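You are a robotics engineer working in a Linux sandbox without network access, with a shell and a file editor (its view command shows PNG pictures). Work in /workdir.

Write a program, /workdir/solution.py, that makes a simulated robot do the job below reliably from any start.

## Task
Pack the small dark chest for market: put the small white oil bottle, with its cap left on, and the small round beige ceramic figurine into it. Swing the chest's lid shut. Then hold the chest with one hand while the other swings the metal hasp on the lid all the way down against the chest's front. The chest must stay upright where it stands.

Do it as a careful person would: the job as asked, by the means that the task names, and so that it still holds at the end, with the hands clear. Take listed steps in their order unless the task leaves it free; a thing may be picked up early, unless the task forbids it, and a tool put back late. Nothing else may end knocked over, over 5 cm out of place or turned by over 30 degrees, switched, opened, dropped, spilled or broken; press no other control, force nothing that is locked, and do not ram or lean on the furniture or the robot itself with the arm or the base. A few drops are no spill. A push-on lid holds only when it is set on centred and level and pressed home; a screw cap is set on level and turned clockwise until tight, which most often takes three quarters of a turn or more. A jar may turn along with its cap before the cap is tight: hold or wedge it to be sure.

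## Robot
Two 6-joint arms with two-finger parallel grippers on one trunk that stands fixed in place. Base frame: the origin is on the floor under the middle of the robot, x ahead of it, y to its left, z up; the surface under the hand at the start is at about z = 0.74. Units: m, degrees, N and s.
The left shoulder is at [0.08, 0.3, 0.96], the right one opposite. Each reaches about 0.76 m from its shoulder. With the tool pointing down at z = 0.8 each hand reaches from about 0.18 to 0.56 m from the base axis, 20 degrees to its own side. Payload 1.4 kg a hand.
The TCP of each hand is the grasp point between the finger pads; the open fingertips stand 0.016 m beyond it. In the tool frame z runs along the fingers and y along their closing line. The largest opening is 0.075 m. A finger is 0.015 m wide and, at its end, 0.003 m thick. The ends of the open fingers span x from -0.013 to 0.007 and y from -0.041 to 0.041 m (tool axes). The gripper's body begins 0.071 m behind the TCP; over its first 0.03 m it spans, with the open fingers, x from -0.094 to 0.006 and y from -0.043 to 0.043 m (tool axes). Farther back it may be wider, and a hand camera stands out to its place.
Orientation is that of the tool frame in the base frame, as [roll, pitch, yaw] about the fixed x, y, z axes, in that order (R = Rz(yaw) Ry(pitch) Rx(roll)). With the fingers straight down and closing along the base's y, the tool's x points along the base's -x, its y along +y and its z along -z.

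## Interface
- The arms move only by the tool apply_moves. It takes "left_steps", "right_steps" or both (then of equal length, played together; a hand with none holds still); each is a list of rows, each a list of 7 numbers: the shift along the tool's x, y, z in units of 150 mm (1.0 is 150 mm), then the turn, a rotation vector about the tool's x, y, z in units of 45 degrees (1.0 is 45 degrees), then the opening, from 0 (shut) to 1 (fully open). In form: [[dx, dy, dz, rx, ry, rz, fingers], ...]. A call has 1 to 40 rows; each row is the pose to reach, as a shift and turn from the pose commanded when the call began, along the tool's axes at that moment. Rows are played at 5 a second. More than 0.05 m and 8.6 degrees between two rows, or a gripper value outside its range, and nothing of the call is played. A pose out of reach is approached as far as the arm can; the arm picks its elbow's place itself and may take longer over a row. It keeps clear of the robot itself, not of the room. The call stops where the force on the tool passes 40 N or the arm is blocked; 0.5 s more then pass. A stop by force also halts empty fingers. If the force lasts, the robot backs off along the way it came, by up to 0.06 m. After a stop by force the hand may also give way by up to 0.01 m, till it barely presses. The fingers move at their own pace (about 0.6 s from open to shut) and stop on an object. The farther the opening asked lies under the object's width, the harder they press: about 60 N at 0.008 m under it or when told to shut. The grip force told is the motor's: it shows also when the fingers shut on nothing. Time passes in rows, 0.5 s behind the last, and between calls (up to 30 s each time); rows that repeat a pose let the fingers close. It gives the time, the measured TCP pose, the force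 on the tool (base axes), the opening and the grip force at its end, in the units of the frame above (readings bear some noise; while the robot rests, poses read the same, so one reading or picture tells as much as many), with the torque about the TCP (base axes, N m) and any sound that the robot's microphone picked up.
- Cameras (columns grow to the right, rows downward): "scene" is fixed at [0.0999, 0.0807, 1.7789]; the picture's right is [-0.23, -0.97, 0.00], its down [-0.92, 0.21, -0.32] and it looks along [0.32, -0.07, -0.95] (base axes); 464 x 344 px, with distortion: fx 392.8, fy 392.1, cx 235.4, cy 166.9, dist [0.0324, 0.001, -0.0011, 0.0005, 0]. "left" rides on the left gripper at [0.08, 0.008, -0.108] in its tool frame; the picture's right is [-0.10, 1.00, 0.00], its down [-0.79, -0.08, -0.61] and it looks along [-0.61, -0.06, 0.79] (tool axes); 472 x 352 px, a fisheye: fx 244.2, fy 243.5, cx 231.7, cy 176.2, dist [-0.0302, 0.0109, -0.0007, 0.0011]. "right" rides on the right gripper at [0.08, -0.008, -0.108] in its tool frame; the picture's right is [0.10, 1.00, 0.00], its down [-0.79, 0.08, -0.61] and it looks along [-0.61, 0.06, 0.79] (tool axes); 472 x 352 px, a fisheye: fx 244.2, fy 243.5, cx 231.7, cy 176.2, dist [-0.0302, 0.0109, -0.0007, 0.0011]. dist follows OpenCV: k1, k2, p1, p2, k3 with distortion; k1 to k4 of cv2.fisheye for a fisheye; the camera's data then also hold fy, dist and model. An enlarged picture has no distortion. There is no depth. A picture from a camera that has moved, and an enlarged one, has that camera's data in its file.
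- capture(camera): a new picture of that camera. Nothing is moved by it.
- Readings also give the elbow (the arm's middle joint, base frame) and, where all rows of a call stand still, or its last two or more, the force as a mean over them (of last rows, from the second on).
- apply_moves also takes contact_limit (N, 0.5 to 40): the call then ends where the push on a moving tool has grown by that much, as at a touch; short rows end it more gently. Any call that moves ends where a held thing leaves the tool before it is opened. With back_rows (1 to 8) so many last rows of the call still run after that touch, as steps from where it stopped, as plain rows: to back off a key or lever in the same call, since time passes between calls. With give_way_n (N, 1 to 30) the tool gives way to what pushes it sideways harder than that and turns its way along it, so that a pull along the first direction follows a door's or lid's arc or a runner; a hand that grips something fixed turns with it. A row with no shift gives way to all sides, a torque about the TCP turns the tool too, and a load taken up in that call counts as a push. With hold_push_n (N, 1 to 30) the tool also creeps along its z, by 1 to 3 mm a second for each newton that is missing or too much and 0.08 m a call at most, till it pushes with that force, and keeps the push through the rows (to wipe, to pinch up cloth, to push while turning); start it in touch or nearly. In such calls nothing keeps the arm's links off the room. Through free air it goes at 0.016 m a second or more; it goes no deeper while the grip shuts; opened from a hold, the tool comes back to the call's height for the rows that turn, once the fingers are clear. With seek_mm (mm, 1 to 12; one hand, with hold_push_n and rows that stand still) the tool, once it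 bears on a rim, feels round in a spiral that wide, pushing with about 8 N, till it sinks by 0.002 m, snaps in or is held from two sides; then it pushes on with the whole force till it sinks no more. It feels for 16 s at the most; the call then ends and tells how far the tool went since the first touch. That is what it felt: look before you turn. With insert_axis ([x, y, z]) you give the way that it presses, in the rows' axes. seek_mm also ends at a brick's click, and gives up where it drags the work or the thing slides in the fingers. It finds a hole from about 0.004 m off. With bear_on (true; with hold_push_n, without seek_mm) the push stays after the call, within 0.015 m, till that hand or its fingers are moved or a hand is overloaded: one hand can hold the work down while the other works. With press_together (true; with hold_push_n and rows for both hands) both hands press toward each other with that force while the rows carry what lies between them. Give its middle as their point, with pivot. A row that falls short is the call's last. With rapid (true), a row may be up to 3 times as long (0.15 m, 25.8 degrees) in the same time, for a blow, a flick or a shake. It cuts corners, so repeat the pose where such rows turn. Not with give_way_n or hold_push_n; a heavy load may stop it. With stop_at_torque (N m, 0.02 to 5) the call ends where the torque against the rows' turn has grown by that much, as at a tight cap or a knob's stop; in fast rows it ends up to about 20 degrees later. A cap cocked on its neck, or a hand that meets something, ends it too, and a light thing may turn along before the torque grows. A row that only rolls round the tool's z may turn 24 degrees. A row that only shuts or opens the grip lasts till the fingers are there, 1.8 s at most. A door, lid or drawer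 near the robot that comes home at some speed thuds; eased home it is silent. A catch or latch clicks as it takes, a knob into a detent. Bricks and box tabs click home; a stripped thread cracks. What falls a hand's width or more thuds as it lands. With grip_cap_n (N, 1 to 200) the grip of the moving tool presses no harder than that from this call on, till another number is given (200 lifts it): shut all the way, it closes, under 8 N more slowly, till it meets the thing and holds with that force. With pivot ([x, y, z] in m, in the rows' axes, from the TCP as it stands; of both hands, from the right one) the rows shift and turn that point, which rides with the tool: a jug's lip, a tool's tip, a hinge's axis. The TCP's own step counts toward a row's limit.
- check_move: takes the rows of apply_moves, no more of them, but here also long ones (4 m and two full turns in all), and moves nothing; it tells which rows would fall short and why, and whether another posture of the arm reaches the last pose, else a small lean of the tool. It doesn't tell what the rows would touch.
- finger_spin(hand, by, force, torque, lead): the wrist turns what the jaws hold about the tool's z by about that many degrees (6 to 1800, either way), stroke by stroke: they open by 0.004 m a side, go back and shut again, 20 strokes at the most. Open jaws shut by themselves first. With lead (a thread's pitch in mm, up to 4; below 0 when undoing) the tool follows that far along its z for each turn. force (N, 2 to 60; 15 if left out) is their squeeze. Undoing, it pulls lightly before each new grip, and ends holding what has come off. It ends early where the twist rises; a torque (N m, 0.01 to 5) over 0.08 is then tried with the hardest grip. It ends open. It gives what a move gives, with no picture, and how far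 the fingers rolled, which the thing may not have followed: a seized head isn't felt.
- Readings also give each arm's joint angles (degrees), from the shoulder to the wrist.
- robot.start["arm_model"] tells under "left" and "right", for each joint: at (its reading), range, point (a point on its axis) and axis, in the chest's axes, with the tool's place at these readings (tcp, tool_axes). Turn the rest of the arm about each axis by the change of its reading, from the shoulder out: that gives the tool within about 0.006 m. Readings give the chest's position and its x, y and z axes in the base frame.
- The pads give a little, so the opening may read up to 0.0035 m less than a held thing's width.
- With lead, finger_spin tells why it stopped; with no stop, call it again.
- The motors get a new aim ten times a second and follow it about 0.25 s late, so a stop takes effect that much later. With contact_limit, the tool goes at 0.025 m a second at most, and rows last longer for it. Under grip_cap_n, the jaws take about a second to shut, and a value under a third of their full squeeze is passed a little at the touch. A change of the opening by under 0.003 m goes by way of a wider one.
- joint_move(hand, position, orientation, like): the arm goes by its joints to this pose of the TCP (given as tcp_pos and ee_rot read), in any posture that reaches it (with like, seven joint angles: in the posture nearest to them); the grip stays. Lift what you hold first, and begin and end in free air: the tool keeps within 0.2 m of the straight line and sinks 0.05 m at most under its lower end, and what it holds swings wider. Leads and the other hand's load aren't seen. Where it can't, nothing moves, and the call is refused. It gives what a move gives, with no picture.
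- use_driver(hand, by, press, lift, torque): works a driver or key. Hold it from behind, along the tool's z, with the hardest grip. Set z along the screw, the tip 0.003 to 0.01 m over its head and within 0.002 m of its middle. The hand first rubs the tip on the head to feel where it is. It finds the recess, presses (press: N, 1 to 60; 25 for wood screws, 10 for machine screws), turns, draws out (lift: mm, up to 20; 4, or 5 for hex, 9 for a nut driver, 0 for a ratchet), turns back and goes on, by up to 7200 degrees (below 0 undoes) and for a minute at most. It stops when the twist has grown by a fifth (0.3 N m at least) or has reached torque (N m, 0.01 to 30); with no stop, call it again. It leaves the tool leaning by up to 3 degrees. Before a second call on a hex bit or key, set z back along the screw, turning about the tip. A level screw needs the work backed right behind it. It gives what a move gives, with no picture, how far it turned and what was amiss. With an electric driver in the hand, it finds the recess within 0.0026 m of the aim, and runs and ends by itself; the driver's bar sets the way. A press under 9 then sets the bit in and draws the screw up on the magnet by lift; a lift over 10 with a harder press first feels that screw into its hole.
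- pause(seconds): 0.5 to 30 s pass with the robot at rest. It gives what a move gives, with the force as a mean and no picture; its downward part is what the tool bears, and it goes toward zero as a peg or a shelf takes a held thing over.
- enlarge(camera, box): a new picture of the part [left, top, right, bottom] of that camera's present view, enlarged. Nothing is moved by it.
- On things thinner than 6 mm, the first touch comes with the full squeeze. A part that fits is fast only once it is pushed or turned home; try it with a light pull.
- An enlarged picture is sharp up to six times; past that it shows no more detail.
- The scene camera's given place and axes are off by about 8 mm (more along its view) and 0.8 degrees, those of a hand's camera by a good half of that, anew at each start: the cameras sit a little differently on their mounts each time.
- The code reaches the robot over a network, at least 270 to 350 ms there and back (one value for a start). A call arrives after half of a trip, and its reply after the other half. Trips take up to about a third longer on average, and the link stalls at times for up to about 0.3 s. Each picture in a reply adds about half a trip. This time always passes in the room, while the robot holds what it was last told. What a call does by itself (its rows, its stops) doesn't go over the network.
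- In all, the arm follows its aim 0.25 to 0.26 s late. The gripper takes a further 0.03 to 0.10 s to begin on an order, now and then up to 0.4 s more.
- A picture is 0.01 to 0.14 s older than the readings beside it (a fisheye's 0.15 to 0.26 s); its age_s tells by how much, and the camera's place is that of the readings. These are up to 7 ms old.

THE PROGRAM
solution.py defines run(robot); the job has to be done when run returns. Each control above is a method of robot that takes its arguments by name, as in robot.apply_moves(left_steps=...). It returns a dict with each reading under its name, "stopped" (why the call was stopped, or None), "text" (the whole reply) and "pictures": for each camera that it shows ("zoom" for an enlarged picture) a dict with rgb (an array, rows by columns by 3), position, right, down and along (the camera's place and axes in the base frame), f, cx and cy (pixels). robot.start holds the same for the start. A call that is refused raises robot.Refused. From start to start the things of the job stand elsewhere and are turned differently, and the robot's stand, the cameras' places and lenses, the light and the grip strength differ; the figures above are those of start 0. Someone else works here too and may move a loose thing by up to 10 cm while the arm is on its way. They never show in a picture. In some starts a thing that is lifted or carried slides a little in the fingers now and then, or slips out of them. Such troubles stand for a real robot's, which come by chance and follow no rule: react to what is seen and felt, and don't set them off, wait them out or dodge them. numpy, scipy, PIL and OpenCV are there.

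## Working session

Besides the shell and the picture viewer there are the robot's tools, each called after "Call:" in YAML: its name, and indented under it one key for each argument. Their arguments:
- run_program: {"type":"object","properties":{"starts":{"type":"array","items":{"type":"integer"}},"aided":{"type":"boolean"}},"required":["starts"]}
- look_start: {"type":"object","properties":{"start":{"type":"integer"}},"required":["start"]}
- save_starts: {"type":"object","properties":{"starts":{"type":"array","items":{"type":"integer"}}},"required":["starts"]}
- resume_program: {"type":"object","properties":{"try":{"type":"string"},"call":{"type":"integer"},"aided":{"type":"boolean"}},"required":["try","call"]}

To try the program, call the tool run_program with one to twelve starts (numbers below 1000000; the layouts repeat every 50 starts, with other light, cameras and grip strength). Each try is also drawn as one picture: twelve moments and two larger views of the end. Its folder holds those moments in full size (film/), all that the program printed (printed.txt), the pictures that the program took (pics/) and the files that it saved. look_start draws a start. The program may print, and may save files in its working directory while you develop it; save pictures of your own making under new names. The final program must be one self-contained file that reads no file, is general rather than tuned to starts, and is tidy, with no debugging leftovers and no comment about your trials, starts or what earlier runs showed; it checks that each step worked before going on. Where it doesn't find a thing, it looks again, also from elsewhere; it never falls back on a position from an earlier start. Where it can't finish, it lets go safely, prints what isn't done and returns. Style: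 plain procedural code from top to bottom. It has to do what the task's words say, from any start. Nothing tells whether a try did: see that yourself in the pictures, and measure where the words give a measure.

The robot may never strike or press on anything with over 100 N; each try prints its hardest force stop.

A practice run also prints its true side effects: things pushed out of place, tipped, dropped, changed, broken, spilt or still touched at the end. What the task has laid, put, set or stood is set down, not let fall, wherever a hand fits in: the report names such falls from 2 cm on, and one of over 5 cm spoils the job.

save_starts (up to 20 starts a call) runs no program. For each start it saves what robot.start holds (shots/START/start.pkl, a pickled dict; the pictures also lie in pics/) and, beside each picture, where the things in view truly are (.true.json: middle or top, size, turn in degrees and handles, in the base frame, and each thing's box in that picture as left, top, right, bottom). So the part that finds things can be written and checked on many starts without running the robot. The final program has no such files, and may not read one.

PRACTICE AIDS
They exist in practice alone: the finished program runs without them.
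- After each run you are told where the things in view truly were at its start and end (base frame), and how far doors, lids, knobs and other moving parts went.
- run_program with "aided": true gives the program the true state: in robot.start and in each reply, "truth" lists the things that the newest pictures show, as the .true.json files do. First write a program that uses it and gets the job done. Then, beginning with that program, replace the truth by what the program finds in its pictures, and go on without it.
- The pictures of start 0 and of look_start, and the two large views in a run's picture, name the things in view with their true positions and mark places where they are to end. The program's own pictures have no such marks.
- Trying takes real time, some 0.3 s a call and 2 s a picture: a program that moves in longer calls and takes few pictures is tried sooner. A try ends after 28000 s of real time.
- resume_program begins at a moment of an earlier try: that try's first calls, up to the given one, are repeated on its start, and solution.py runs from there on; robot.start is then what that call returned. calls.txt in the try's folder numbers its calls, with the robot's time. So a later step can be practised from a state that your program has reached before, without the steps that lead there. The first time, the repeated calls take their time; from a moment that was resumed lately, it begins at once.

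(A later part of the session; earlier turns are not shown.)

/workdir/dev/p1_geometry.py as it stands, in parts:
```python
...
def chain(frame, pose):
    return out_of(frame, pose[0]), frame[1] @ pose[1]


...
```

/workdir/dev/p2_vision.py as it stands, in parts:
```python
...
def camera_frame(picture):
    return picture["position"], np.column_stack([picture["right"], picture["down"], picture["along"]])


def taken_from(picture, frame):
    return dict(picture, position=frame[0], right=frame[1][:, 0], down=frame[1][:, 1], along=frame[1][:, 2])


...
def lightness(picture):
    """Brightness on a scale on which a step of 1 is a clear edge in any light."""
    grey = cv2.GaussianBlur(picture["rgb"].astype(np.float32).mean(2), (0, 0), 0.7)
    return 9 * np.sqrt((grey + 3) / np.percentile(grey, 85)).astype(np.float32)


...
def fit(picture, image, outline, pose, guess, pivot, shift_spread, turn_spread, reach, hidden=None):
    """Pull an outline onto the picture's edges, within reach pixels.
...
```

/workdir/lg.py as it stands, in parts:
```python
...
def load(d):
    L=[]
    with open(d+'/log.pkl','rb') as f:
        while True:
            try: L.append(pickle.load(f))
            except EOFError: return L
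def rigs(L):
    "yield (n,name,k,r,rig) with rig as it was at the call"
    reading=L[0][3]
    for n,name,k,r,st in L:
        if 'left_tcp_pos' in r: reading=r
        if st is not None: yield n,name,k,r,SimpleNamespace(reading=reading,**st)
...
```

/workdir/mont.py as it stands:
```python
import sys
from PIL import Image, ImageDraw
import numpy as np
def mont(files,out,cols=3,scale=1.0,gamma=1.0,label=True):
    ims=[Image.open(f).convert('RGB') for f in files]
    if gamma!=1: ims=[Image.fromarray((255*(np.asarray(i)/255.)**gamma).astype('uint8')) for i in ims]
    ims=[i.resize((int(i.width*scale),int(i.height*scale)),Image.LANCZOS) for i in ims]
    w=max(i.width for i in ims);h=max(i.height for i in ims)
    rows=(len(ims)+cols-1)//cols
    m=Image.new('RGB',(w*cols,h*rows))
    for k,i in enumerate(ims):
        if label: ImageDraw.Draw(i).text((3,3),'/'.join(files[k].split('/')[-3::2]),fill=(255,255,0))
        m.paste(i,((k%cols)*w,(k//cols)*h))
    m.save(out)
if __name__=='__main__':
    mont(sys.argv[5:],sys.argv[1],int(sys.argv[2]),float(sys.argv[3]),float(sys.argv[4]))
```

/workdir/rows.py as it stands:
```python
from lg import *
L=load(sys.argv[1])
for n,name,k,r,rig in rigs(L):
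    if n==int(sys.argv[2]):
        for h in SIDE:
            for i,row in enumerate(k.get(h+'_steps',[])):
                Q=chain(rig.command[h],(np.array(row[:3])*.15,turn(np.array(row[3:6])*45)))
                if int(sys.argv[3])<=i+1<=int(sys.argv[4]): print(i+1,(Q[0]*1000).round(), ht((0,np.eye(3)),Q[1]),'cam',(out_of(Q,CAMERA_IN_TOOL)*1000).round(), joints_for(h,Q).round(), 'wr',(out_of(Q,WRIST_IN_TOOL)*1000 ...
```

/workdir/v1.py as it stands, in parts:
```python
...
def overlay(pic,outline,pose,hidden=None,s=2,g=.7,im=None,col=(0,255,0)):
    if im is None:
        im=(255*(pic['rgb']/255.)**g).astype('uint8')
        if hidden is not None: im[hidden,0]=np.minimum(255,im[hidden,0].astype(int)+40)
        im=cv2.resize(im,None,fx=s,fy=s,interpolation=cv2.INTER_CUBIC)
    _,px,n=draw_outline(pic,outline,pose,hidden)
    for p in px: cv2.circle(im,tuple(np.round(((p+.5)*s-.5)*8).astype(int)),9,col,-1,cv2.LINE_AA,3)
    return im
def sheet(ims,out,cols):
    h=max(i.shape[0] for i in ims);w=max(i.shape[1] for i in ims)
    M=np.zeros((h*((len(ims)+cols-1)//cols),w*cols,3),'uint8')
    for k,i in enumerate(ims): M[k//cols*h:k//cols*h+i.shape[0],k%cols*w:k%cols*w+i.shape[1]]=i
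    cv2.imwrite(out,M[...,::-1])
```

```bash
cd /workdir && cat runs/021_start8/notes.txt | cut -c1-170 | sed -n 1,135p
```

```text
0 t0       TRUTH chest [410.0 136.3 740.0] yaw -7.0 tilt 0 bottle [-8.8 -157.5 41.0] tilt 0 fig [-69.2 252.2 37.0] tilt 0 lid 100.0 hasp 120.0
0 t0 ===== finding the chest
2 t4 lids ((100 0.781 123))
3 t4 lids ((100 0.729 113) (90 0.651 100) (80 0.631 77) (70 0.632 72) (0 0.594 52.3))
3 t4 scene chest [413.3 140.5 740.0] -7.19 0.729 100
3 t4 mount left [-6.6 -1.8 8.7] 0.879
5 t17 mount left [-6.6 -1.3 8.4] 0.957
6 t21 mount right [-3.6 -1.0 -0.6] 0.986
6 t21 ===== packing the bottle
7 t21 lids ((100 0.716 113) (90 0.645 98) (80 0.65 80) (70 0.707 82) (0 0.686 59))
7 t21 scene chest [413.4 140.6 740.0] -7.13 0.716 100
9 t21 sight bottle scene ([386.1 -16.0 727.9] [-0.018 0.006 1.000]) 0.857 48 
9 t21 plan grip bottle right 0.0124 [41.2 24.2 104.6 16.1 -0.0 0.0] 41.2 35
11 t40 sight chest right [3.7 -2.3 -2.1] [-0.257 0.390 -0.043] 0.725 122
12 t40 sight bottle right ([386.3 -15.5 740.8] [-0.003 0.001 1.000]) 0.752 73.7 
12 t40 plan grip bottle right 0.0118 [41.1 29.7 91.6 33.7 -0.0 0.0] 41.1 25
13 t48 go right [-0.374 1.001 -0.260] 0.231 0
14 t48 sight bottle right ([384.4 -16.7 741.4] [0.006 0.002 1.000]) 0.73 71.6 
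15 t51 go right [0.206 0.623 -1.008] 0.365 0
16 t51 sight bottle right ([384.8 -17.5 740.5] [0.013 0.011 1.000]) 0.751 78.1 
18 t55 go right [-0.990 0.249 -1.064] 0.173 1
19 t58       TRUTH bottle [-8.8 -157.5 42.0] tilt 0
19 t58 gripped 0.0225 [30.0 -0.9 74.5] [-0.435 0.001 -0.900]
20 t60       TRUTH bottle [-11.4 -160.9 67.0] tilt 1
21 t60       TRUTH bottle [-11.4 -160.9 68.0] tilt 1
21 t60 sight bottle right ([384.0 -19.7 767.7] [-0.010 -0.007 1.000]) 0.807 58.1 
21 t60 held [-0.067 -0.310 1.010] [-0.402 -0.002 -0.915] 0.0225
22 t68       TRUTH chest [400.0 119.8 740.0] yaw -2.0 tilt 0 bottle [-23.5 -42.6 136.0] tilt 11 fig [-37.6 274.1 37.0] tilt 0
23 t68 sight chest right [6.5 22.7 0.0] [-1.0 0.6 -6.3] 0.72 116
24 t68 sight bottle right ([378.5 92.1 839.3] [0.138 0.152 0.979]) 0.604 44.7 
24 t68 held [3.1 -0.5 -2.3] [-0.423 0.004 -0.906] 0.0225
24 t68 release [0.0 -31.0 7.0] 83.3 25
25 t74       TRUTH bottle [-2.8 -32.9 179.0] tilt 1
26 t75       TRUTH bottle [2.0 -27.7 192.0] tilt 2
27 t76       TRUTH bottle [-2.9 -30.9 186.0] tilt 1
27 t76 go right [-2.0 -0.9 -2.0] 0.429 2
28 t76 sight chest right [-3.0 -2.8 -2.4] [0.804 -1.396 0.355] 0.631 99.7
29 t80       TRUTH bottle [1.0 -29.8 118.0] tilt 1
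29 t80 go right [-0.992 -1.120 0.396] 0.32 0
30 t80 sight chest right [2.5 -0.3 2.2] [-1.347 0.798 0.098] 0.668 102
31 t84       TRUTH bottle [-1.9 -31.9 70.0] tilt 1
32 t85       TRUTH bottle [0.0 -28.8 71.0] tilt 1
33 t87       TRUTH bottle [2.0 -27.7 76.0] tilt 1
33 t87 go right [0.700 1.441 1.677] 0.48 2
34 t87 sight chest right [0.4 -2.9 -0.9] [0.245 -0.468 -0.110] 0.698 94.3
35 t89       TRUTH bottle [1.9 -26.7 58.0] tilt 1
35 t89 go right [0.112 0.471 -0.836] 0.293 0
36 t89       TRUTH bottle [1.9 -26.7 57.0] tilt 1
36 t89 sight chest right [1.441 -1.491 0.755] [0.417 -0.103 -0.296] 0.663 77.5
37 t93       TRUTH bottle [0.9 -26.8 49.0] tilt 1
37 t93 go right [0.6 -0.6 2.7] 0.257 0
38 t93 sight chest right [0.173 0.337 -0.288] [-0.134 0.229 0.290] 0.739 75.4
38 t93 letgo bottle
39 t96       TRUTH bottle [1.9 -26.7 48.0] tilt 0
41 t100 sight chest right [0.3 3.2 0.4] [-0.134 0.712 0.133] 0.674 103
43 t108 lids ((100 0.634 97.7) (90 0.627 94.7) (80 0.638 74) (70 0.641 77) (0 0.619 52.6))
43 t108 scene chest [404.1 128.9 740.0] -1.6 0.634 100
44 t108 sight bottle scene ([405.4 97.9 746.0] [-0.003 0.021 1.000]) 0.805 46.7 inside
46 t108 sight bottle scene ([551.0 322.2 751.0] [-0.066 0.998 -0.001]) 0.331 35.7 
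47 t108 sight bottle scene ([552.5 381.2 749.8] [-0.077 -0.997 -0.008]) 0.252 27.2 
48 t108 sight bottle scene ([599.8 -97.3 747.2] [-0.088 -0.996 -0.000]) 0.276 30.9 
49 t108 sight bottle scene ([508.9 225.9 759.9] [0.998 -0.058 0.002]) 0.248 27 
50 t108 sight bottle scene ([573.5 219.5 759.5] [1.000 0.021 0.009]) 0.398 43 
51 t108 sight bottle scene ([172.4 51.6 767.6] [0.477 -0.879 -0.002]) 0.319 35.4 
51 t108 ===== packing the figurine
52 t108 lids ((100 0.622 93.9) (90 0.466 69) (80 0.577 64.1) (70 0.69 78) (0 0.679 57.7))
52 t108 scene chest [404.2 129.5 740.0] -1.6 0.622 100
54 t108 sight figurine scene ([375.6 401.0 731.2] [0.003 0.006 1.000]) 0.829 49.7 
54 t108 plan grip figurine left 0.0235 [17.8 12.2 125.8 12.1 0.0 -0.0] 17.8 30
56 t165 sight chest left [2.4 5.7 -10.8] [-1.229 0.720 -0.651] 0.709 56
57 t165 sight figurine left ([381.2 402.9 731.6] [-0.034 0.013 0.999]) 0.685 56.9 
57 t165 plan grip figurine left 0.0235 [18.0 14.6 125.4 10.0 -0.0 0.0] 18 30
58 t180 go left [-1.321 -1.251 1.222] 0.0974 0
59 t180 sight figurine left ([379.2 403.0 731.7] [-0.002 0.028 1.000]) 0.672 63.2 
60 t183 go left [-1.381 -1.602 -1.754] 0.267 0
61 t183 sight figurine left ([376.5 404.4 732.7] [0.019 0.034 0.999]) 0.701 68.7 
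62 t186 go left [-1.115 -0.397 -0.420] 0.372 0
63 t189       TRUTH fig [-36.6 274.1 38.0] tilt 1
63 t189 gripped 0.0252 [26.0 -1.4 54.7] [-0.522 0.025 -0.853]
64 t191       TRUTH fig [-40.6 275.0 62.0] tilt 2
65 t191 sight figurine left ([373.6 405.0 758.0] [0.048 0.008 0.999]) 0.809 60.7 
65 t191 held [-1.7 2.2 1.3] [-0.523 -0.009 -0.853] 0.0252
66 t200       TRUTH fig [6.0 28.4 205.0] tilt 4
67 t200 sight chest left [-0.0 8.0 7.8] [2.8 0.4 -0.7] 0.812 73.9
68 t200 sight figurine left ([410.0 160.5 910.5] [-0.048 -0.051 0.998]) 0.824 58.5 
68 t200 held [0.4 0.2 -2.2] [-0.464 -0.008 -0.886] 0.0251
68 t200 release [8.6 20.0 21.5] -2.34 31.6
69 t206       TRUTH fig [5.2 23.4 178.0] tilt 2
70 t207       TRUTH fig [7.3 21.5 180.0] tilt 2
71 t208       TRUTH fig [9.3 21.5 183.0] tilt 3
71 t208 go left [-0.399 0.267 -1.066] 0.184 2
72 t208 sight chest left [1.347 0.635 -0.751] [0.428 0.302 0.214] 0.746 73.1
73 t212       TRUTH fig [3.3 21.3 120.0] tilt 2
74 t213       TRUTH fig [6.3 20.4 122.0] tilt 3
75 t214       TRUTH fig [7.3 19.5 125.0] tilt 3
75 t214 go left [-0.752 -0.398 -0.749] 0.433 2
76 t214 sight chest left [0.005 0.247 -0.710] [-0.199 0.382 -0.226] 0.722 78
77 t217       TRUTH fig [6.2 23.4 84.0] tilt 3
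78 t219       TRUTH fig [8.3 21.5 85.0] tilt 3
78 t219 go left [-0.747 0.949 -1.459] 0.149 1
79 t219 sight chest left [0.244 0.898 0.076] [-0.013 -0.767 0.182] 0.728 87.3
80 t222       TRUTH fig [6.3 20.4 66.0] tilt 2
82 t224       TRUTH fig [9.3 19.5 69.0] tilt 3
82 t224 go left [0.898 -0.453 0.917] 0.204 2
83 t224 sight chest left [0.158 0.201 0.221] [0.145 0.716 0.121] 0.87 95.7
84 t227       TRUTH fig [6.3 21.4 55.0] tilt 3
85 t228       TRUTH fig [8.3 19.5 56.0] tilt 4
85 t228 go left [-0.144 0.148 -1.062] 0.119 1
86 t228 sight chest left [-0.307 -0.562 -0.261] [-0.061 -0.185 -0.228] 0.898 90.7
86 t228 letgo figurine
87 t231       TRUTH chest [400.0 120.8 740.0] yaw -2.0 tilt 0 fig [10.3 19.6 45.0] tilt 0
88 t234       TRUTH fig [10.3 19.6 44.0] tilt 0
89 t234 sight chest left [0.440 -0.865 0.439] [-0.029 0.295 0.673] 0.738 90.1
91 t241 lids ((100 0.607 91) (90 0.667 100) (80 0.59 64.3) (70 0.684 78) (0 0.665 54.5))
91 t241 scene chest [404.1 130.9 740.0] -2.29 0.667 90
92 t241 sight figurine scene ([415.3 145.2 747.4] [-0.018 0.005 1.000]) 0.783 37.6 inside
93 t241 ===== shutting the lid
94 t241 lids ((100 0.613 93.1) (90 0.668 98.1) (80 0.552 63.5) (70 0.732 82) (0 0.632 53.1))
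94 t241 scene chest [404.1 130.8 740.0] -2.27 0.668 90
94 t241 roles right {'push': 0.002, 'hold': 0.013, 'lower': 0.043, 'swing': 0.018, 'press': 0.028}
96 t253 sight chest left [-13.4 3.5 1.2] [-4.0 0.8 2.7] 0.44 41.3
96 t253 !!!!! shutting the lid the left camera does not see the chest where it should be
99 t261 lids ((100 0.617 93.8) (90 0.67 99.8) (80 0.573 65.8) (70 0.73 81) (0 0.634 53.9))
99 t261 scene chest [404.2 130.8 740.0] -2.27 0.67 90
99 t261 roles right {'push': 0.002, 'hold': 0.013, 'lower': 0.043, 'swing': 0.018, 'press': 0.028}
101 t270 sight chest left [-12.7 2.7 1.3] [-4.1 0.7 2.4] 0.442 39.8
101 t270 !!!!! shutting the lid the left camera does not see the chest where it should be
104 t279 lids ((100 0.608 91.8) (90 0.653 99.9) (80 0.564 65.5) (70 0.73 81) (0 0.638 55.5))
104 t279 scene chest [404.2 130.8 740.0] -2.3 0.653 90
104 t279 roles right {'push': 0.002, 'hold': 0.013, 'lower': 0.043, 'swing': 0.018, 'press': 0.028}
106 t287 sight chest left [-12.2 3.0 1.2] [-4.1 0.7 2.4] 0.466 41.5
106 t287 !!!!! shutting the lid the left camera does not see the chest where it should be
109 t296 lids ((100 0.622 95.8) (90 0.682 101) (80 0.543 62.9) (70 0.73 81) (0 0.641 54.5))
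109 t296 scene chest [404.2 130.8 740.0] -2.26 0.682 90
109 t296 roles right {'push': 0.002, 'hold': 0.013, 'lower': 0.043, 'swing': 0.018, 'press': 0.028}
```

```bash
cd /workdir && python3 lg.py runs/021_start8 19 26 1 | cut -c1-600; python3 rows.py runs/021_start8 22 0 40
```

```text
19 right 6 t 58.4 [ -10.8 -162.1   82.8]   48/ 25 F [1.9, 1.3, -0.9] o 0.0225 [42. 29. 92. 33. -1.  1.]
      [  -8.3 -161.5   88.3]   47/ 26
      [  -8.3 -161.5   88.3]   47/ 26
      [  -8.3 -161.5   88.3]   47/ 26
      [  -8.3 -161.5   88.3]   47/ 26
      [  -8.3 -161.5   88.3]   47/ 26
      [  -8.3 -161.5   88.3]   47/ 26
20 right 6 t 60.5 [ -12.5 -165.3  108.8]   48/ 24 F [0.7, 0.8, -2.4] o 0.0225 [42. 26. 90. 39. -1.  1.]
      [  -8.  -160.8   95.8]   48/ 26
      [  -8.5 -160.7  101.6]   48/ 26
      [  -8.7 -160.9  107.4]   49/ 26
      [  -8.8 -161.2  113.2]   49/ 26
      [  -8.9 -161.4  119. ]   49/ 26
      [  -8.9 -161.4  119. ]   49/ 26
22 right 26 t 68.5 [-23.4 -63.3 178.1]  109/ 17 F [2.3, 2.8, 0.7] o 0.0225 [ 48.  60.  13.  96.  14. -33.]
      [  -9.4 -162.   136.2]   49/ 26
      [  -9.7 -162.3  153.4]   49/ 26
      [ -10.  -162.7  170.7]   49/ 26
      [ -10.4 -163.1  187.9]   49/ 26
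      [ -10.7 -163.4  205.1]   49/ 26
      [ -11.  -163.8  222.3]   49/ 26
      [ -11.4 -164.2  239.4]   49/ 26
      [ -11.6 -164.4  254. ]   49/ 25
      [ -23.7 -163.9  247.6]   51/ 25
      [ -32.4 -164.   247.6]   53/ 25
      [ -31.8 -148.6  244.9]   57/ 24
      [ -31.9 -134.   244.8]   60/ 24
      [ -32.  -119.5  244.7]   64/ 24
      [ -32.1 -105.   244.6]   67/ 24
      [-32.2 -90.5 244.5]   71/ 24
      [-32.3 -76.  244.4]   74/ 24
      [-30.7 -58.8 245.1]   76/ 26
      [-30.8 -44.2 245.1]   78/ 28
      [-30.9 -29.7 245.1]   79/ 30
      [-14.4 -32.7 244.5]   81/ 31
      [ -0.4 -33.9 244. ]   83/ 32
      [ -0.5 -34.1 243.8]   85/ 29
      [-11.  -49.1 213.9]   93/ 22
      [-21.4 -64.1 183.9]  108/ 17
      [-27.8 -73.5 180.4]  116/ 15
      [-27.8 -73.5 180.4]  116/ 15
25 right 7 t 73.7 [ -2.  -34.  221.7]   92/ 24 F [0.3, 1.6, -1.1] o 0.0225 [ 47.  51.  21.  89.  16. -40.]
      [-15.7 -38.6 189.1]  101/ 18
      [-12.5 -37.3 197.8]   98/ 19
      [ -9.3 -36.1 206.5]   96/ 21
      [ -6.1 -34.8 215.2]   94/ 22
      [ -2.9 -33.5 223.9]   92/ 24
      [  0.2 -32.3 232.7]   90/ 26
      [  0.2 -32.3 232.7]   90/ 26
26 right 3 t 75.1 [  0.6 -30.  234.4]   89/ 26 F [-0.4, -0.6, -2.1] o 0.0225 [ 47.  50.  20.  88.  16. -40.]
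      [  1.5 -30.6 239.1]   89/ 27
      [  2.5 -29.2 244.9]   88/ 27
      [  2.5 -29.2 244.9]   88/ 27
1 [380. -17. 878.]   42/ 26 cam [291. -96. 940.] [41. 23. 87. 43.  0.  0.] wr [ 355.  -39. 1047.]
2 [380. -17. 896.]   42/ 26 cam [290. -96. 957.] [41. 22. 85. 47.  0.  0.] wr [ 355.  -40. 1064.]
3 [380. -17. 913.]   42/ 26 cam [290. -96. 974.] [41. 21. 82. 50.  0.  0.] wr [ 354.  -40. 1081.]
4 [379. -18. 930.]   42/ 26 cam [290. -97. 991.] [41. 20. 80. 54.  0.  0.] wr [ 354.  -40. 1098.]
5 [379. -18. 947.]   42/ 26 cam [ 289.  -97. 1009.] [41. 20. 77. 58.  0.  0.] wr [ 354.  -41. 1116.]
6 [378. -18. 964.]   42/ 26 cam [ 289.  -97. 1026.] [41. 19. 73. 61.  0.  0.] wr [ 353.  -41. 1133.]
7 [378. -19. 982.]   42/ 26 cam [ 288.  -98. 1043.] [41. 19. 70. 65.  0.  0.] wr [ 353.  -41. 1150.]
8 [378. -19. 996.]   42/ 26 cam [ 289.  -98. 1058.] [41. 19. 65. 69.  0.  0.] wr [ 353.  -41. 1165.]
9 [366. -17. 990.]   44/ 25 cam [ 280.  -99. 1053.] [43. 18. 69. 68.  1. -1.] wr [ 344.  -39. 1159.]
10 [357. -16. 990.]   46/ 25 cam [ 275. -101. 1053.] [44. 17. 70. 68.  1. -2.] wr [ 336.  -38. 1159.]
11 [360.  -1. 987.]   50/ 24 cam [ 283.  -90. 1052.] [45. 21. 66. 69.  2. -4.] wr [ 341.  -22. 1156.]
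12 [361.  14. 987.]   53/ 24 cam [ 290.  -80. 1052.] [46. 24. 62. 71.  3. -6.] wr [ 345.   -9. 1156.]
13 [363.  28. 987.]   57/ 24 cam [ 298.  -69. 1052.] [47. 27. 57. 72.  4. -9.] wr [ 348.    5. 1156.]
14 [365.  43. 987.]   60/ 24 cam [ 306.  -59. 1052.] [ 48.  30.  52.  74.   5. -11.] wr [ 351.   18. 1156.]
15 [367.  57. 987.]   63/ 24 cam [ 314.  -48. 1052.] [ 48.  33.  47.  76.   6. -13.] wr [ 354.   32. 1156.]
16 [368.  72. 986.]   67/ 24 cam [ 322.  -36. 1052.] [ 49.  37.  40.  79.   7. -16.] wr [ 358.   46. 1156.]
17 [372.  88. 987.]   68/ 27 cam [ 330.  -24. 1048.] [ 50.  39.  38.  77.   8. -18.] wr [ 358.   56. 1155.]
18 [374. 103. 987.]   70/ 29 cam [ 337.  -13. 1044.] [ 51.  41.  36.  76.   9. -21.] wr [ 358.   65. 1154.]
19 [375. 117. 987.]   72/ 30 cam [ 345.   -2. 1040.] [ 52.  43.  33.  76.  10. -23.] wr [ 358.   74. 1153.]
20 [391. 112. 987.]   74/ 31 cam [ 366.   -9. 1038.] [ 50.  44.  31.  76.  12. -28.] wr [ 373.   67. 1151.]
21 [405. 109. 986.]   76/ 32 cam [ 386.  -14. 1036.] [ 48.  46.  28.  77.  14. -33.] wr [ 386.   62. 1150.]
22 [405. 109. 986.]   78/ 29 cam [ 387.  -12. 1041.] [ 48.  53.  13.  88.  14. -33.] wr [ 391.   68. 1152.]
23 [393.  96. 956.]   86/ 23 cam [ 381.  -19. 1024.] [ 48.  56.  13.  92.  14. -33.] wr [ 393.   71. 1126.]
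24 [381.  82. 926.]  100/ 17 cam [ 375.  -26. 1006.] [ 48.  60.  12.  97.  14. -33.] wr [ 396.   75. 1097.]
25 [373.  73. 923.]  108/ 16 cam [ 370.  -31. 1007.] [ 48.  61.  12. 100.  13. -33.] wr [ 393.   73. 1093.]
26 [373.  73. 923.]  108/ 16 cam [ 370.  -31. 1007.] [ 48.  61.  12. 100.  13. -33.] wr [ 393.   73. 1093.]
```

```bash
cd /workdir && cat lg.py rows.py; python3 mont.py /tmp/m.png 4 0.8 1 runs/021_start8/v023.jpg runs/021_start8/v096.jpg runs/021_start8/v101.jpg runs/021_start14/v102.jpg runs/021_start12/v019.jpg runs/021_start12/v022.jpg runs/021_start16/v088.jpg runs/021_start14/v107.jpg
```

```text
from v1 import *
def load(d):
    L=[]
    with open(d+'/log.pkl','rb') as f:
        while True:
            try: L.append(pickle.load(f))
            except EOFError: return L
def rigs(L):
    "yield (n,name,k,r,rig) with rig as it was at the call"
    reading=L[0][3]
    for n,name,k,r,st in L:
        if 'left_tcp_pos' in r: reading=r
        if st is not None: yield n,name,k,r,SimpleNamespace(reading=reading,**st)
def ht(C,R): z=C[1].T@R[:,2]; return '%4.0f/%3.0f'%(heading_of(z),np.degrees(np.arccos(-z[2])))
if __name__=='__main__':
    L=load(sys.argv[1]); a,b=int(sys.argv[2]),int(sys.argv[3])
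    for n,name,k,r,rig in rigs(L):
        if a<=n<=b and name=='apply_moves':
            for h in SIDE:
                if h+'_steps' in k:
                    P=true_pose(rig,h); print(n,h,len(k[h+'_steps']),'t',r['time'],(into(rig.chest,P[0])*1000).round(1),ht(rig.chest,P[1]),'F',r[h+'_wrist_force'],'o',r[h+'_opening'],joints_for(h,read_pose(r,h)).round())
                    if len(sys.argv)>4:
                        for row in k[h+'_steps']:
                            Q=chain(rig.command[h],(np.array(row[:3])*.15,turn(np.array(row[3:6])*45))); print('     ',(into(rig.chest,Q[0]+rig.drift[h][0])*1000).round(1),ht(rig.chest,Q[1]@rig.drift[h][1]))
from lg import *
L=load(sys.argv[1])
for n,name,k,r,rig in rigs(L):
    if n==int(sys.argv[2]):
        for h in SIDE:
            for i,row in enumerate(k.get(h+'_steps',[])):
                Q=chain(rig.command[h],(np.array(row[:3])*.15,turn(np.array(row[3:6])*45)))
                if int(sys.argv[3])<=i+1<=int(sys.argv[4]): print(i+1,(Q[0]*1000).round(), ht((0,np.eye(3)),Q[1]),'cam',(out_of(Q,CAMERA_IN_TOOL)*1000).round(), joints_for(h,Q).round(), 'wr',(out_of(Q,WRIST_IN_TOOL)*1000).round())
```

View /tmp/m.png

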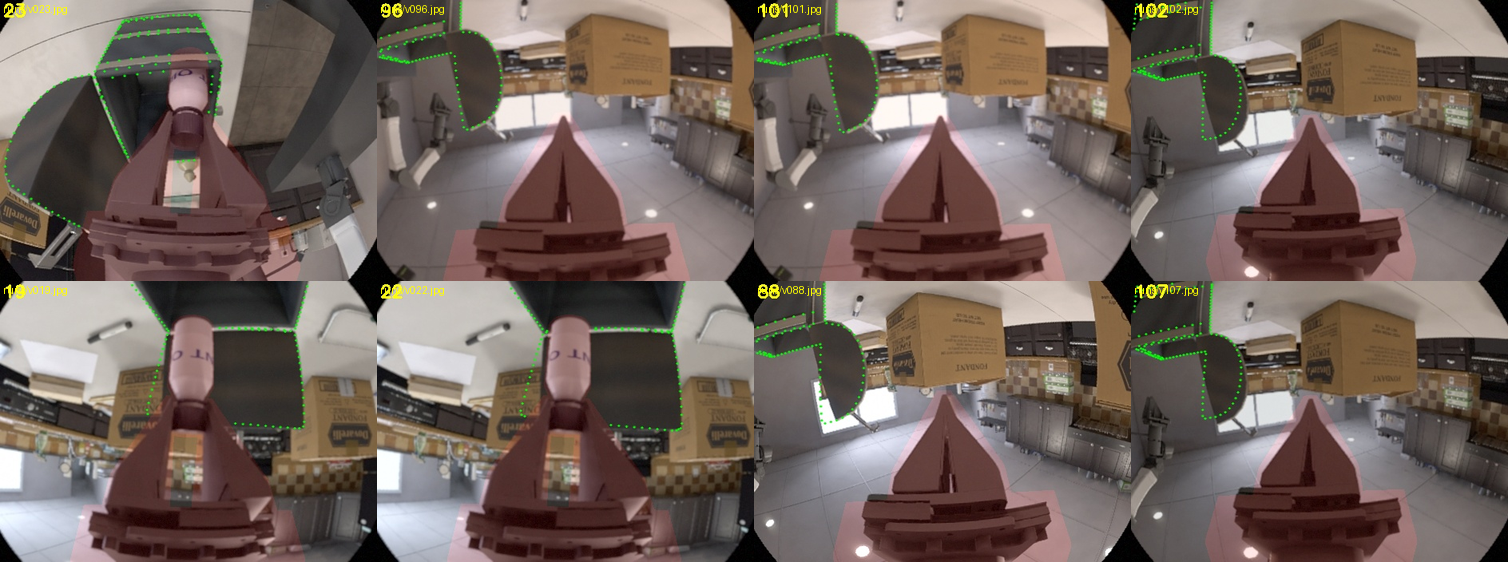

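```bash
cd /workdir && grep -E "scene chest|lids|sight chest left|TRUTH chest|lid [0-9]" runs/021_start14/notes.txt | cut -c1-170 | sed -n '1,6p;24,40p'; grep -E "sight chest right|TRUTH|!!|rele" runs/021_start12/notes.txt | cut -c1-170 | head -30; cat t23.py; cat v1.py | head -30
```

```text
0 t0       TRUTH chest [421.0 -81.4 740.0] yaw 6.0 tilt 0 bottle [-52.2 -123.8 41.0] tilt 0 fig [-36.5 188.2 37.0] tilt 0 lid 100.0 hasp 120.0
2 t3 lids ((100 0.833 165))
3 t3 lids ((100 0.718 145) (90 0.69 136) (80 0.831 163) (70 0.708 136) (0 0.83 106))
3 t3 scene chest [424.9 -88.3 740.0] 5.97 0.831 80
4 t3 lids ((100 0.73 153) (90 0.694 138) (80 0.809 162) (70 0.698 138) (0 0.837 112))
4 t3 scene chest [424.9 -88.4 740.0] 6 0.809 80
112 t327 sight chest left [-16.2 4.3 -13.9] [0.2 3.9 2.2] 0.384 51
115 t336 lids ((100 0.714 145) (90 0.697 138) (80 0.808 161) (70 0.692 133) (0 0.842 109))
115 t336 scene chest [424.5 -88.8 740.0] 6.25 0.808 80
117 t343 sight chest left [-15.8 18.9 -4.2] [1.4 2.8 5.6] 0.4 54.5
120 t351 lids ((100 0.712 149) (90 0.715 143) (80 0.791 160) (70 0.674 129) (0 0.827 105))
120 t351 scene chest [424.5 -88.8 740.0] 6.24 0.791 80
122 t359 sight chest left [-15.9 19.9 -3.7] [1.5 3.0 5.9] 0.418 52.7
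125 t367 lids ((100 0.713 152) (90 0.715 141) (80 0.817 157) (70 0.679 134) (0 0.838 110))
125 t367 scene chest [424.3 -88.9 740.0] 6.24 0.817 80
127 t374 sight chest left [-15.9 4.3 -14.2] [0.1 4.0 2.2] 0.4 52.1
130 t382 lids ((100 0.701 143) (90 0.704 140) (80 0.824 165) (70 0.686 134) (0 0.828 106))
130 t382 scene chest [424.3 -88.8 740.0] 6.23 0.824 80
132 t390 sight chest left [-16.7 19.4 -4.7] [1.3 3.0 6.0] 0.402 52.7
0 t0       TRUTH chest [522.0 -90.0 740.0] yaw 0.0 tilt 0 bottle [-40.0 -170.0 41.0] tilt 0 fig [-23.0 278.0 37.0] tilt 0 lid 100.0 hasp 120.0
8 t31 sight chest right [17.5 -4.0 -0.8] [2.9 0.3 -0.3] 0.624 150
15 t48       TRUTH bottle [-40.0 -169.0 42.0] tilt 1
16 t50       TRUTH bottle [-44.0 -171.0 67.0] tilt 1
18 t57       TRUTH bottle [15.0 -27.0 202.0] tilt 3
19 t57 sight chest right [-13.8 13.9 -1.3] [-4.5 -2.8 -2.3] 0.472 40.2
19 t57 !!!!! packing the bottle the right camera does not see the chest where it should be
20 t59       TRUTH bottle [16.0 -27.0 209.0] tilt 3
21 t62       TRUTH bottle [14.0 -27.0 201.0] tilt 4
22 t62 sight chest right [-8.3 14.2 -1.4] [-5.0 -2.0 -1.8] 0.498 41.8
22 t62 !!!!! packing the bottle the right camera does not see the chest where it should be
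23 t64       TRUTH bottle [13.0 -29.0 207.0] tilt 4
24 t66       TRUTH bottle [15.0 -28.0 201.0] tilt 4
25 t66       TRUTH bottle [14.0 -29.0 200.0] tilt 4
25 t66 sight chest right [-10.6 13.8 -1.3] [-4.7 -2.2 -2.0] 0.465 39.6
25 t66 !!!!! packing the bottle the right camera does not see the chest where it should be
26 t69       TRUTH bottle [13.0 -29.0 207.0] tilt 4
27 t71       TRUTH bottle [15.0 -29.0 199.0] tilt 4
28 t71 sight chest right [-9.5 12.7 -1.7] [-4.9 -2.4 -2.1] 0.509 41.7
29 t71 release [16.0 -31.0 20.6] -18.8 43.1
30 t75       TRUTH bottle [24.0 -37.0 189.0] tilt 7
31 t75 sight chest right [-7.6 4.6 2.7] [-1.1 -2.2 -2.1] 0.506 42
32 t79       TRUTH bottle [27.0 -41.0 126.0] tilt 10
33 t80       TRUTH bottle [27.0 -43.0 122.0] tilt 11
34 t82       TRUTH bottle [28.0 -43.0 123.0] tilt 11
36 t83       TRUTH bottle [28.0 -43.0 123.0] tilt 10
36 t83 sight chest right [0.9 -3.7 0.5] [1.0 -0.4 -4.5] 0.378 34.4
37 t86       TRUTH chest [528.0 -90.9 740.0] yaw 1.0 tilt 4 bottle [29.3 -40.6 93.0] tilt 9 fig [-24.1 279.4 37.0] tilt 0
38 t87       TRUTH bottle [26.3 -39.6 87.0] tilt 9
39 t87       TRUTH bottle [26.3 -38.6 87.0] tilt 9
"re-run all chest sightings of logs; print the doubtful ones"
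from lg import *
import v1
class Fake:
    def __init__(s,r,start): s.r=r; s.start=start
    def capture(s,**k): return s.r
    enlarge=capture
ims=[]
for d in sorted(glob.glob(sys.argv[1])):
    L=load(d); old={int(l.split()[0]):l.split()[-2:] for l in open(d+'/notes.txt') if 'sight chest' in l}
    for n,name,k,r,rig in rigs(L):
        if n in old:
            rig.robot=Fake(r,L[0][3]); rig.drift=dict(rig.drift); keep=[]
            v1.show=lambda p,o,pose,h: keep.append(overlay(p,o,pose,h,s=1))
            ok=sight_chest(rig,k['camera']); a=[x for x in NOTES if x[0]=='sight chest'][-1]; NOTES.clear()
            if a[4]<.6 and (np.linalg.norm(a[2])>6 or np.linalg.norm(a[3])>2.5) or not ok and rig.load is None:
                print(d[5:],n,a[1][0],'L' if rig.load else '-',a[2].round().astype(int),a[3].round().astype(int),'%.2f %.0f'%a[4:6],ok,old[n])
                cv2.putText(keep[0],'%s %d'%(d[-7:],n),(4,20),0,.7,(255,255,0),2); ims.append(keep[0])
sheet(ims[:12],'/tmp/m.png',4)
import pickle,json,glob,time,sys
import numpy as np
np.set_printoptions(suppress=True,linewidth=170)
exec(''.join(open(f).read() for f in sorted(glob.glob('dev/p[0-9]_*.py'))))
NOTES=[]
def note(*a): NOTES.append(a)
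def show(*a): pass
def truthS(s):
    T={}
    for c in ['scene','left','right']:
        for t in json.load(open(f'shots/{s}/pics/000_{c}.true.json'))['things']: T.setdefault(t['name'],t)
    return T
def true_chest(T):
    c=T['small dark chest']; R=yaw(c['yaw']+90)
    return np.array([*c['centre'][:2],0.74])+R@[0.006,0,0],R
def pose_of(r,h): return np.array(r[h+'_tcp_pos'],float),Rotation.from_euler('xyz',r[h+'_ee_rot'],degrees=True).as_matrix()
def overlay(pic,outline,pose,hidden=None,s=2,g=.7,im=None,col=(0,255,0)):
    if im is None:
        im=(255*(pic['rgb']/255.)**g).astype('uint8')
        if hidden is not None: im[hidden,0]=np.minimum(255,im[hidden,0].astype(int)+40)
        im=cv2.resize(im,None,fx=s,fy=s,interpolation=cv2.INTER_CUBIC)
    _,px,n=draw_outline(pic,outline,pose,hidden)
    for p in px: cv2.circle(im,tuple(np.round(((p+.5)*s-.5)*8).astype(int)),9,col,-1,cv2.LINE_AA,3)
    return im
def sheet(ims,out,cols):
    h=max(i.shape[0] for i in ims);w=max(i.shape[1] for i in ims)
    M=np.zeros((h*((len(ims)+cols-1)//cols),w*cols,3),'uint8')
    for k,i in enumerate(ims): M[k//cols*h:k//cols*h+i.shape[0],k%cols*w:k%cols*w+i.shape[1]]=i
    cv2.imwrite(out,M[...,::-1])
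```

```bash
cd /workdir && grep -nE "TRUTH chest|=====|sight chest|!!" runs/021_start17/notes.txt | cut -c1-190 | head -70
```

```text
1:0 t0       TRUTH chest [515.9 25.2 740.0] yaw -8.0 tilt 0 bottle [33.1 -141.9 41.0] tilt 0 fig [-30.6 196.5 37.0] tilt 0 lid 100.0 hasp 120.0
2:0 t0 ===== finding the chest
8:3 t3 ===== packing the bottle
13:8 t34 sight chest right [-10.7 -3.2 -0.3] [1.678 0.507 0.388] 0.679 145
26:18 t61       TRUTH chest [511.0 12.5 740.0] yaw -5.0 tilt 0 bottle [-16.1 -45.1 139.0] tilt 11 fig [-16.4 210.9 37.0] tilt 0
27:19 t61 sight chest right [1.1 17.7 -2.4] [0.2 2.1 -4.8] 0.795 103
31:21 t66       TRUTH chest [511.0 11.6 740.0] yaw -4.0 tilt 0 bottle [19.6 -36.3 184.0] tilt 1 fig [-12.8 212.0 37.0] tilt 0
35:24 t69 sight chest right [-0.8 -3.0 -1.4] [-1.026 -1.387 0.330] 0.81 57.5
38:26 t73 sight chest right [1.468 0.635 1.125] [-0.048 0.954 -0.060] 0.747 71.7
41:28 t76 sight chest right [0.343 -1.555 -0.305] [-0.253 -0.722 -0.621] 0.761 71.5
44:30 t79 sight chest right [-0.177 0.949 -0.285] [0.478 0.387 0.376] 0.931 66.1
47:32 t82 sight chest right [0.598 -1.241 -0.703] [0.024 0.159 -0.220] 0.909 66.4
49:33 t85       TRUTH chest [510.0 11.5 740.0] yaw -5.0 tilt 0 bottle [23.5 -27.5 49.0] tilt 2 fig [-15.5 212.0 37.0] tilt 0
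51:35 t88 sight chest right [1.217 1.572 0.537] [-0.200 -0.129 0.527] 0.737 73
59:43 t96 ===== packing the figurine
64:48 t144 sight chest left [-12.4 5.7 -2.1] [-2.2 0.8 0.8] 0.771 179
70:51 t159 !!!!! packing the figurine the figurine is no longer where it was seen
75:57 t193 sight chest left [-2.5 2.0 -0.6] [-0.146 -0.685 0.083] 0.823 184
89:69 t225 sight chest left [1.2 -5.5 0.4] [1.083 1.047 -0.115] 0.822 83.1
97:74 t233 sight chest left [0.201 0.455 -1.081] [0.153 0.200 0.046] 0.83 78
103:79 t240 sight chest left [-0.220 0.854 0.180] [-0.028 0.398 -0.242] 0.771 84
109:84 t247 sight chest left [0.599 1.356 -0.741] [0.053 -0.595 0.109] 0.898 106
114:88 t253 sight chest left [-0.074 0.384 0.471] [0.055 0.526 0.107] 0.892 102
119:92 t258 sight chest left [0.809 0.457 0.089] [0.008 -0.269 0.049] 0.933 102
122:95 t265 sight chest left [0.588 -0.782 0.259] [-0.097 0.469 -0.077] 0.84 100
128:101 t272 ===== shutting the lid
132:104 t292 sight chest right [-8.6 -8.3 15.8] [-3.6 -1.5 2.5] 0.6 79.8
133:106 t295 sight chest right [1.4 -8.2 -5.9] [-0.375 -0.589 0.503] 0.775 62
135:109 t304 sight chest left [-0.5 1.4 3.2] [0.843 1.089 0.800] 0.872 181
140:114 t328       TRUTH chest [510.0 10.6 740.0] yaw -4.0 tilt 0 bottle [25.0 -26.9 48.0] tilt 0 fig [0.7 19.5 44.0] tilt 0 lid -0.0
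143:118 t341 ===== swinging the hasp down
147:121 t351 sight chest right [-1.2 -0.1 -5.2] [3.5 0.4 -2.9] 0.804 32.2
149:123 t354 sight chest right [2.0 -3.1 -0.9] [-0.363 0.594 -0.555] 0.818 36
150:125 t360 sight chest left [-1.071 0.850 -0.338] [-0.267 0.722 -1.740] 0.818 99
152:127 t363 sight chest left [-1.8 -2.2 -2.8] [-0.215 -0.128 -0.483] 0.818 83.4
153:130 t369       TRUTH chest [510.0 11.6 740.0] yaw -4.0 tilt 0 bottle [24.0 -28.0 48.0] tilt 0 fig [0.7 18.5 44.0] tilt 0 hasp 119.9
160:134 t378 sight chest left [-1.271 1.368 1.852] [0.254 0.346 1.018] 0.789 90.7
164:138 t385 sight chest left [3.2 1.2 -2.4] [-0.207 -0.183 -0.788] 0.745 85.7
```

```bash
cd /workdir && cat > t24.py <<'E'
from lg import *
ims=[]
for d,n in (('runs/021_start14',3),('runs/021_start8',94)):
    L=load(d)
    for m,name,k,r,rig in rigs(L):
        if m==n+1: ch,mt=rig.chest,rig.mount
    for m,name,k,r,rig in rigs(L):
        if m==n:
            pic=taken_from(r['pictures']['zoom'],chain(mt['scene'],camera_frame(r['pictures']['zoom'])))
            print(pic['rgb'].shape)
            ims.append(overlay(pic,partial(chest_outline,lid=100),ch,s=1.6))
            ims.append(cv2.resize((255*(pic['rgb']/255.)**.7).astype('uint8'),None,fx=1.6,fy=1.6))
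sheet(ims,'/tmp/a.png',2)
E
python3 t24.py;  python3 mont.py /tmp/m.png 3 1.1 1 runs/021_start12/v008.jpg runs/021_start12/v019.jpg runs/021_start12/v028.jpg runs/021_start12/v031.jpg runs/021_start12/v036.jpg runs/021_start13/v019.jpg
```

```text
(348, 464, 3)
(348, 464, 3)Traceback (most recent call last):
  File "/workdir/mont.py", line 16, in <module>
    mont(sys.argv[5:],sys.argv[1],int(sys.argv[2]),float(sys.argv[3]),float(sys.argv[4]))
    ~~~~^^^^^^^^^^^^^^^^^^^^^^^^^^^^^^^^^^^^^^^^^^^^^^^^^^^^^^^^^^^^^^^^^^^^^^^^^^^^^^^^^
  File "/workdir/mont.py", line 5, in mont
    ims=[Image.open(f).convert('RGB') for f in files]
         ~~~~~~~~~~^^^
    fp = builtins.open(filename, "rb")
FileNotFoundError: [Errno 2] No such file or directory: 'runs/021_start13/v019.jpg'
```

View /tmp/a.png

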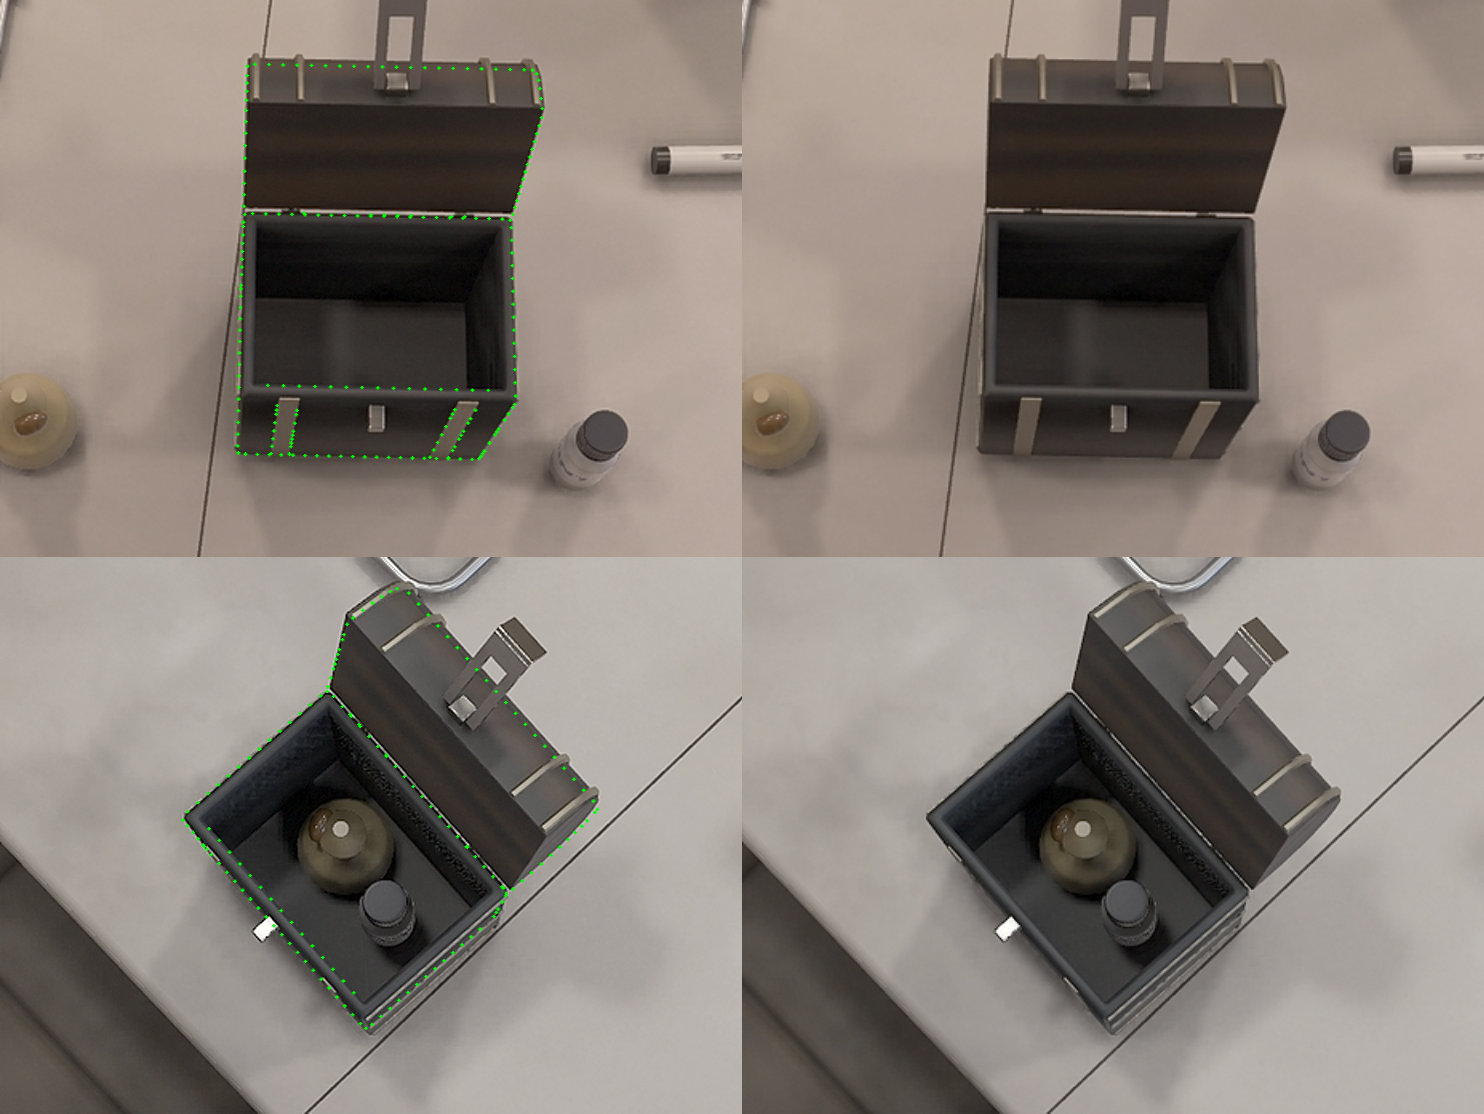

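View /tmp/m.png

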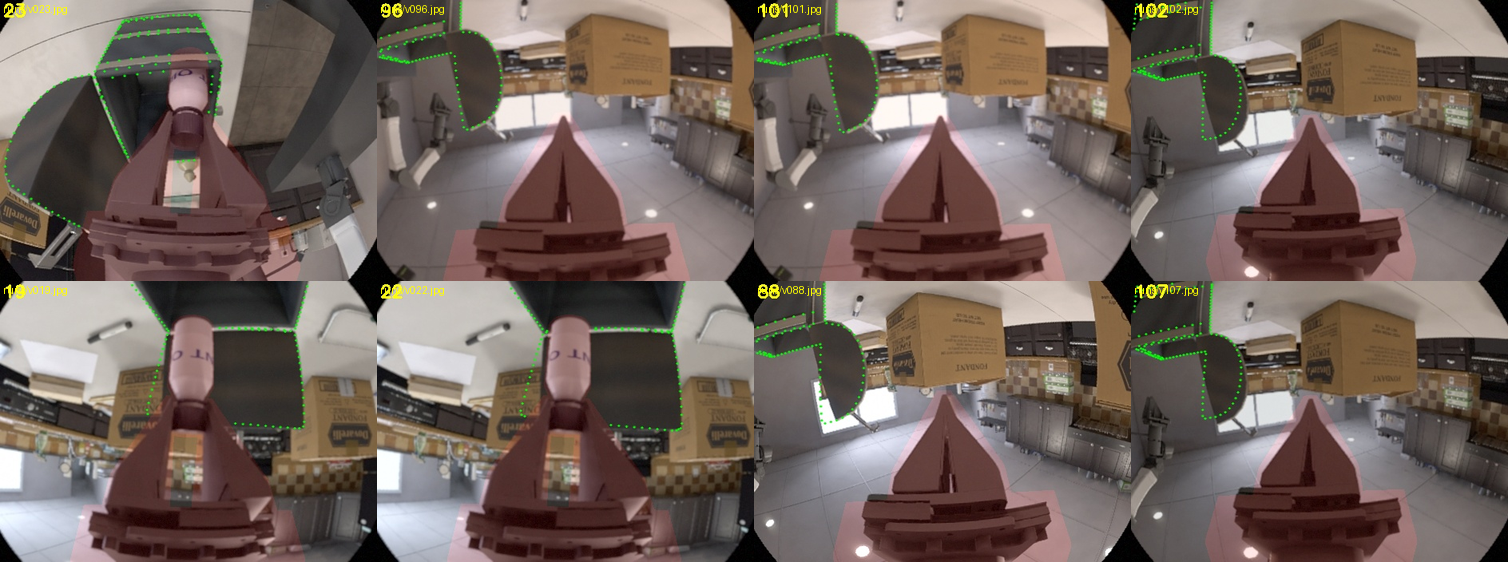

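```bash
cd /workdir && for d in runs/01[5-9]_start* runs/02*_start*; do echo -n "$(basename $d): "; grep "scene chest" $d/notes.txt | awk '{printf "%s ", $NF}'; echo; done; cat > t24.py <<'E'
from lg import *
ims=[]
for d,n in (('runs/021_start14',3),('runs/021_start8',94),('runs/021_start12',3),('runs/021_start16',3)):
    L=load(d)
    for m,name,k,r,rig in rigs(L):
        if m==n+1: ch,mt=rig.chest,rig.mount
    for m,name,k,r,rig in rigs(L):
        if m==n:
            pic=taken_from(r['pictures']['zoom'],chain(mt['scene'],camera_frame(r['pictures']['zoom'])))
            o=partial(chest_outline,lid=100)
            pose,share,hits=fit(pic,lightness(pic),o,ch,ch,ch[0],(0.02,0.02,0.015),(0.8,0.8,10),8)
            print(share,hits,(pose[0]-ch[0])*1000)
            ims.append(overlay(pic,o,pose,s=1.6))
sheet(ims,'/tmp/a.png',2)
E
python3 t24.py
```

```text
015_start1: 0.755 0.751 0.757 
015_start2: 0.769 0.779 0.766 0.757 0.755 0.755 0.758 0.774 
015_start3: 0.81 0.816 0.812 0.812 0.809 0.811 0.881 0.899 
015_start4: 0.821 0.812 0.811 0.811 0.81 0.821 0.864 0.898 
016_start1: 100 100 100 100 100 100 0 0 0 
016_start2: 100 100 100 100 100 
016_start5: 100 100 100 100 100 100 0 0 0 
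016_start6: 100 100 100 100 
017_start10: 100 100 100 100 100 100 100 100 
017_start2: 100 100 100 100 100 100 100 0 0 0 0 0 0 0 0 
017_start6: 100 100 100 100 100 100 0 0 0 
017_start7: 100 100 100 100 100 100 0 0 
017_start8: 100 100 100 100 100 100 100 100 
017_start9: 100 100 100 100 100 100 100 100 100 100 100 100 
018_start10: 100 100 100 100 100 100 0 0 0 
018_start7: 100 100 100 100 100 100 0 0 0 
018_start8: 100 100 100 100 100 100 0 0 0 
018_start9: 100 100 100 100 100 100 0 0 0 
019_start8: 
020_start7: 
021_start11: 100 100 100 100 100 100 0 0 0 
021_start12: 100 80 100 100 100 100 0 0 0 
021_start13: 100 100 100 100 100 100 0 0 0 
021_start14: 80 80 80 80 80 80 80 80 80 80 80 80 80 
021_start15: 100 100 100 100 100 100 0 0 0 
021_start16: 80 80 80 100 100 80 100 0 0 0 
021_start17: 100 100 100 100 100 100 100 0 0 0 
021_start8: 100 100 100 100 90 90 90 90 90 90 90 90 
0.74311626 149.36636 [-1.46405466 -0.08602671  4.36351162]
0.6126421 93.121605 [-0.06655991  0.07666996 -0.7900703 ]
0.6972766 138.06076 [-1.1477594  -0.35086625  0.10148777]
0.7906237 160.49661 [-1.25775931 -0.48076227  4.1247551 ]grep: runs/019_start8/notes.txt: No such file or directory
grep: runs/020_start7/notes.txt: No such file or directory
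```

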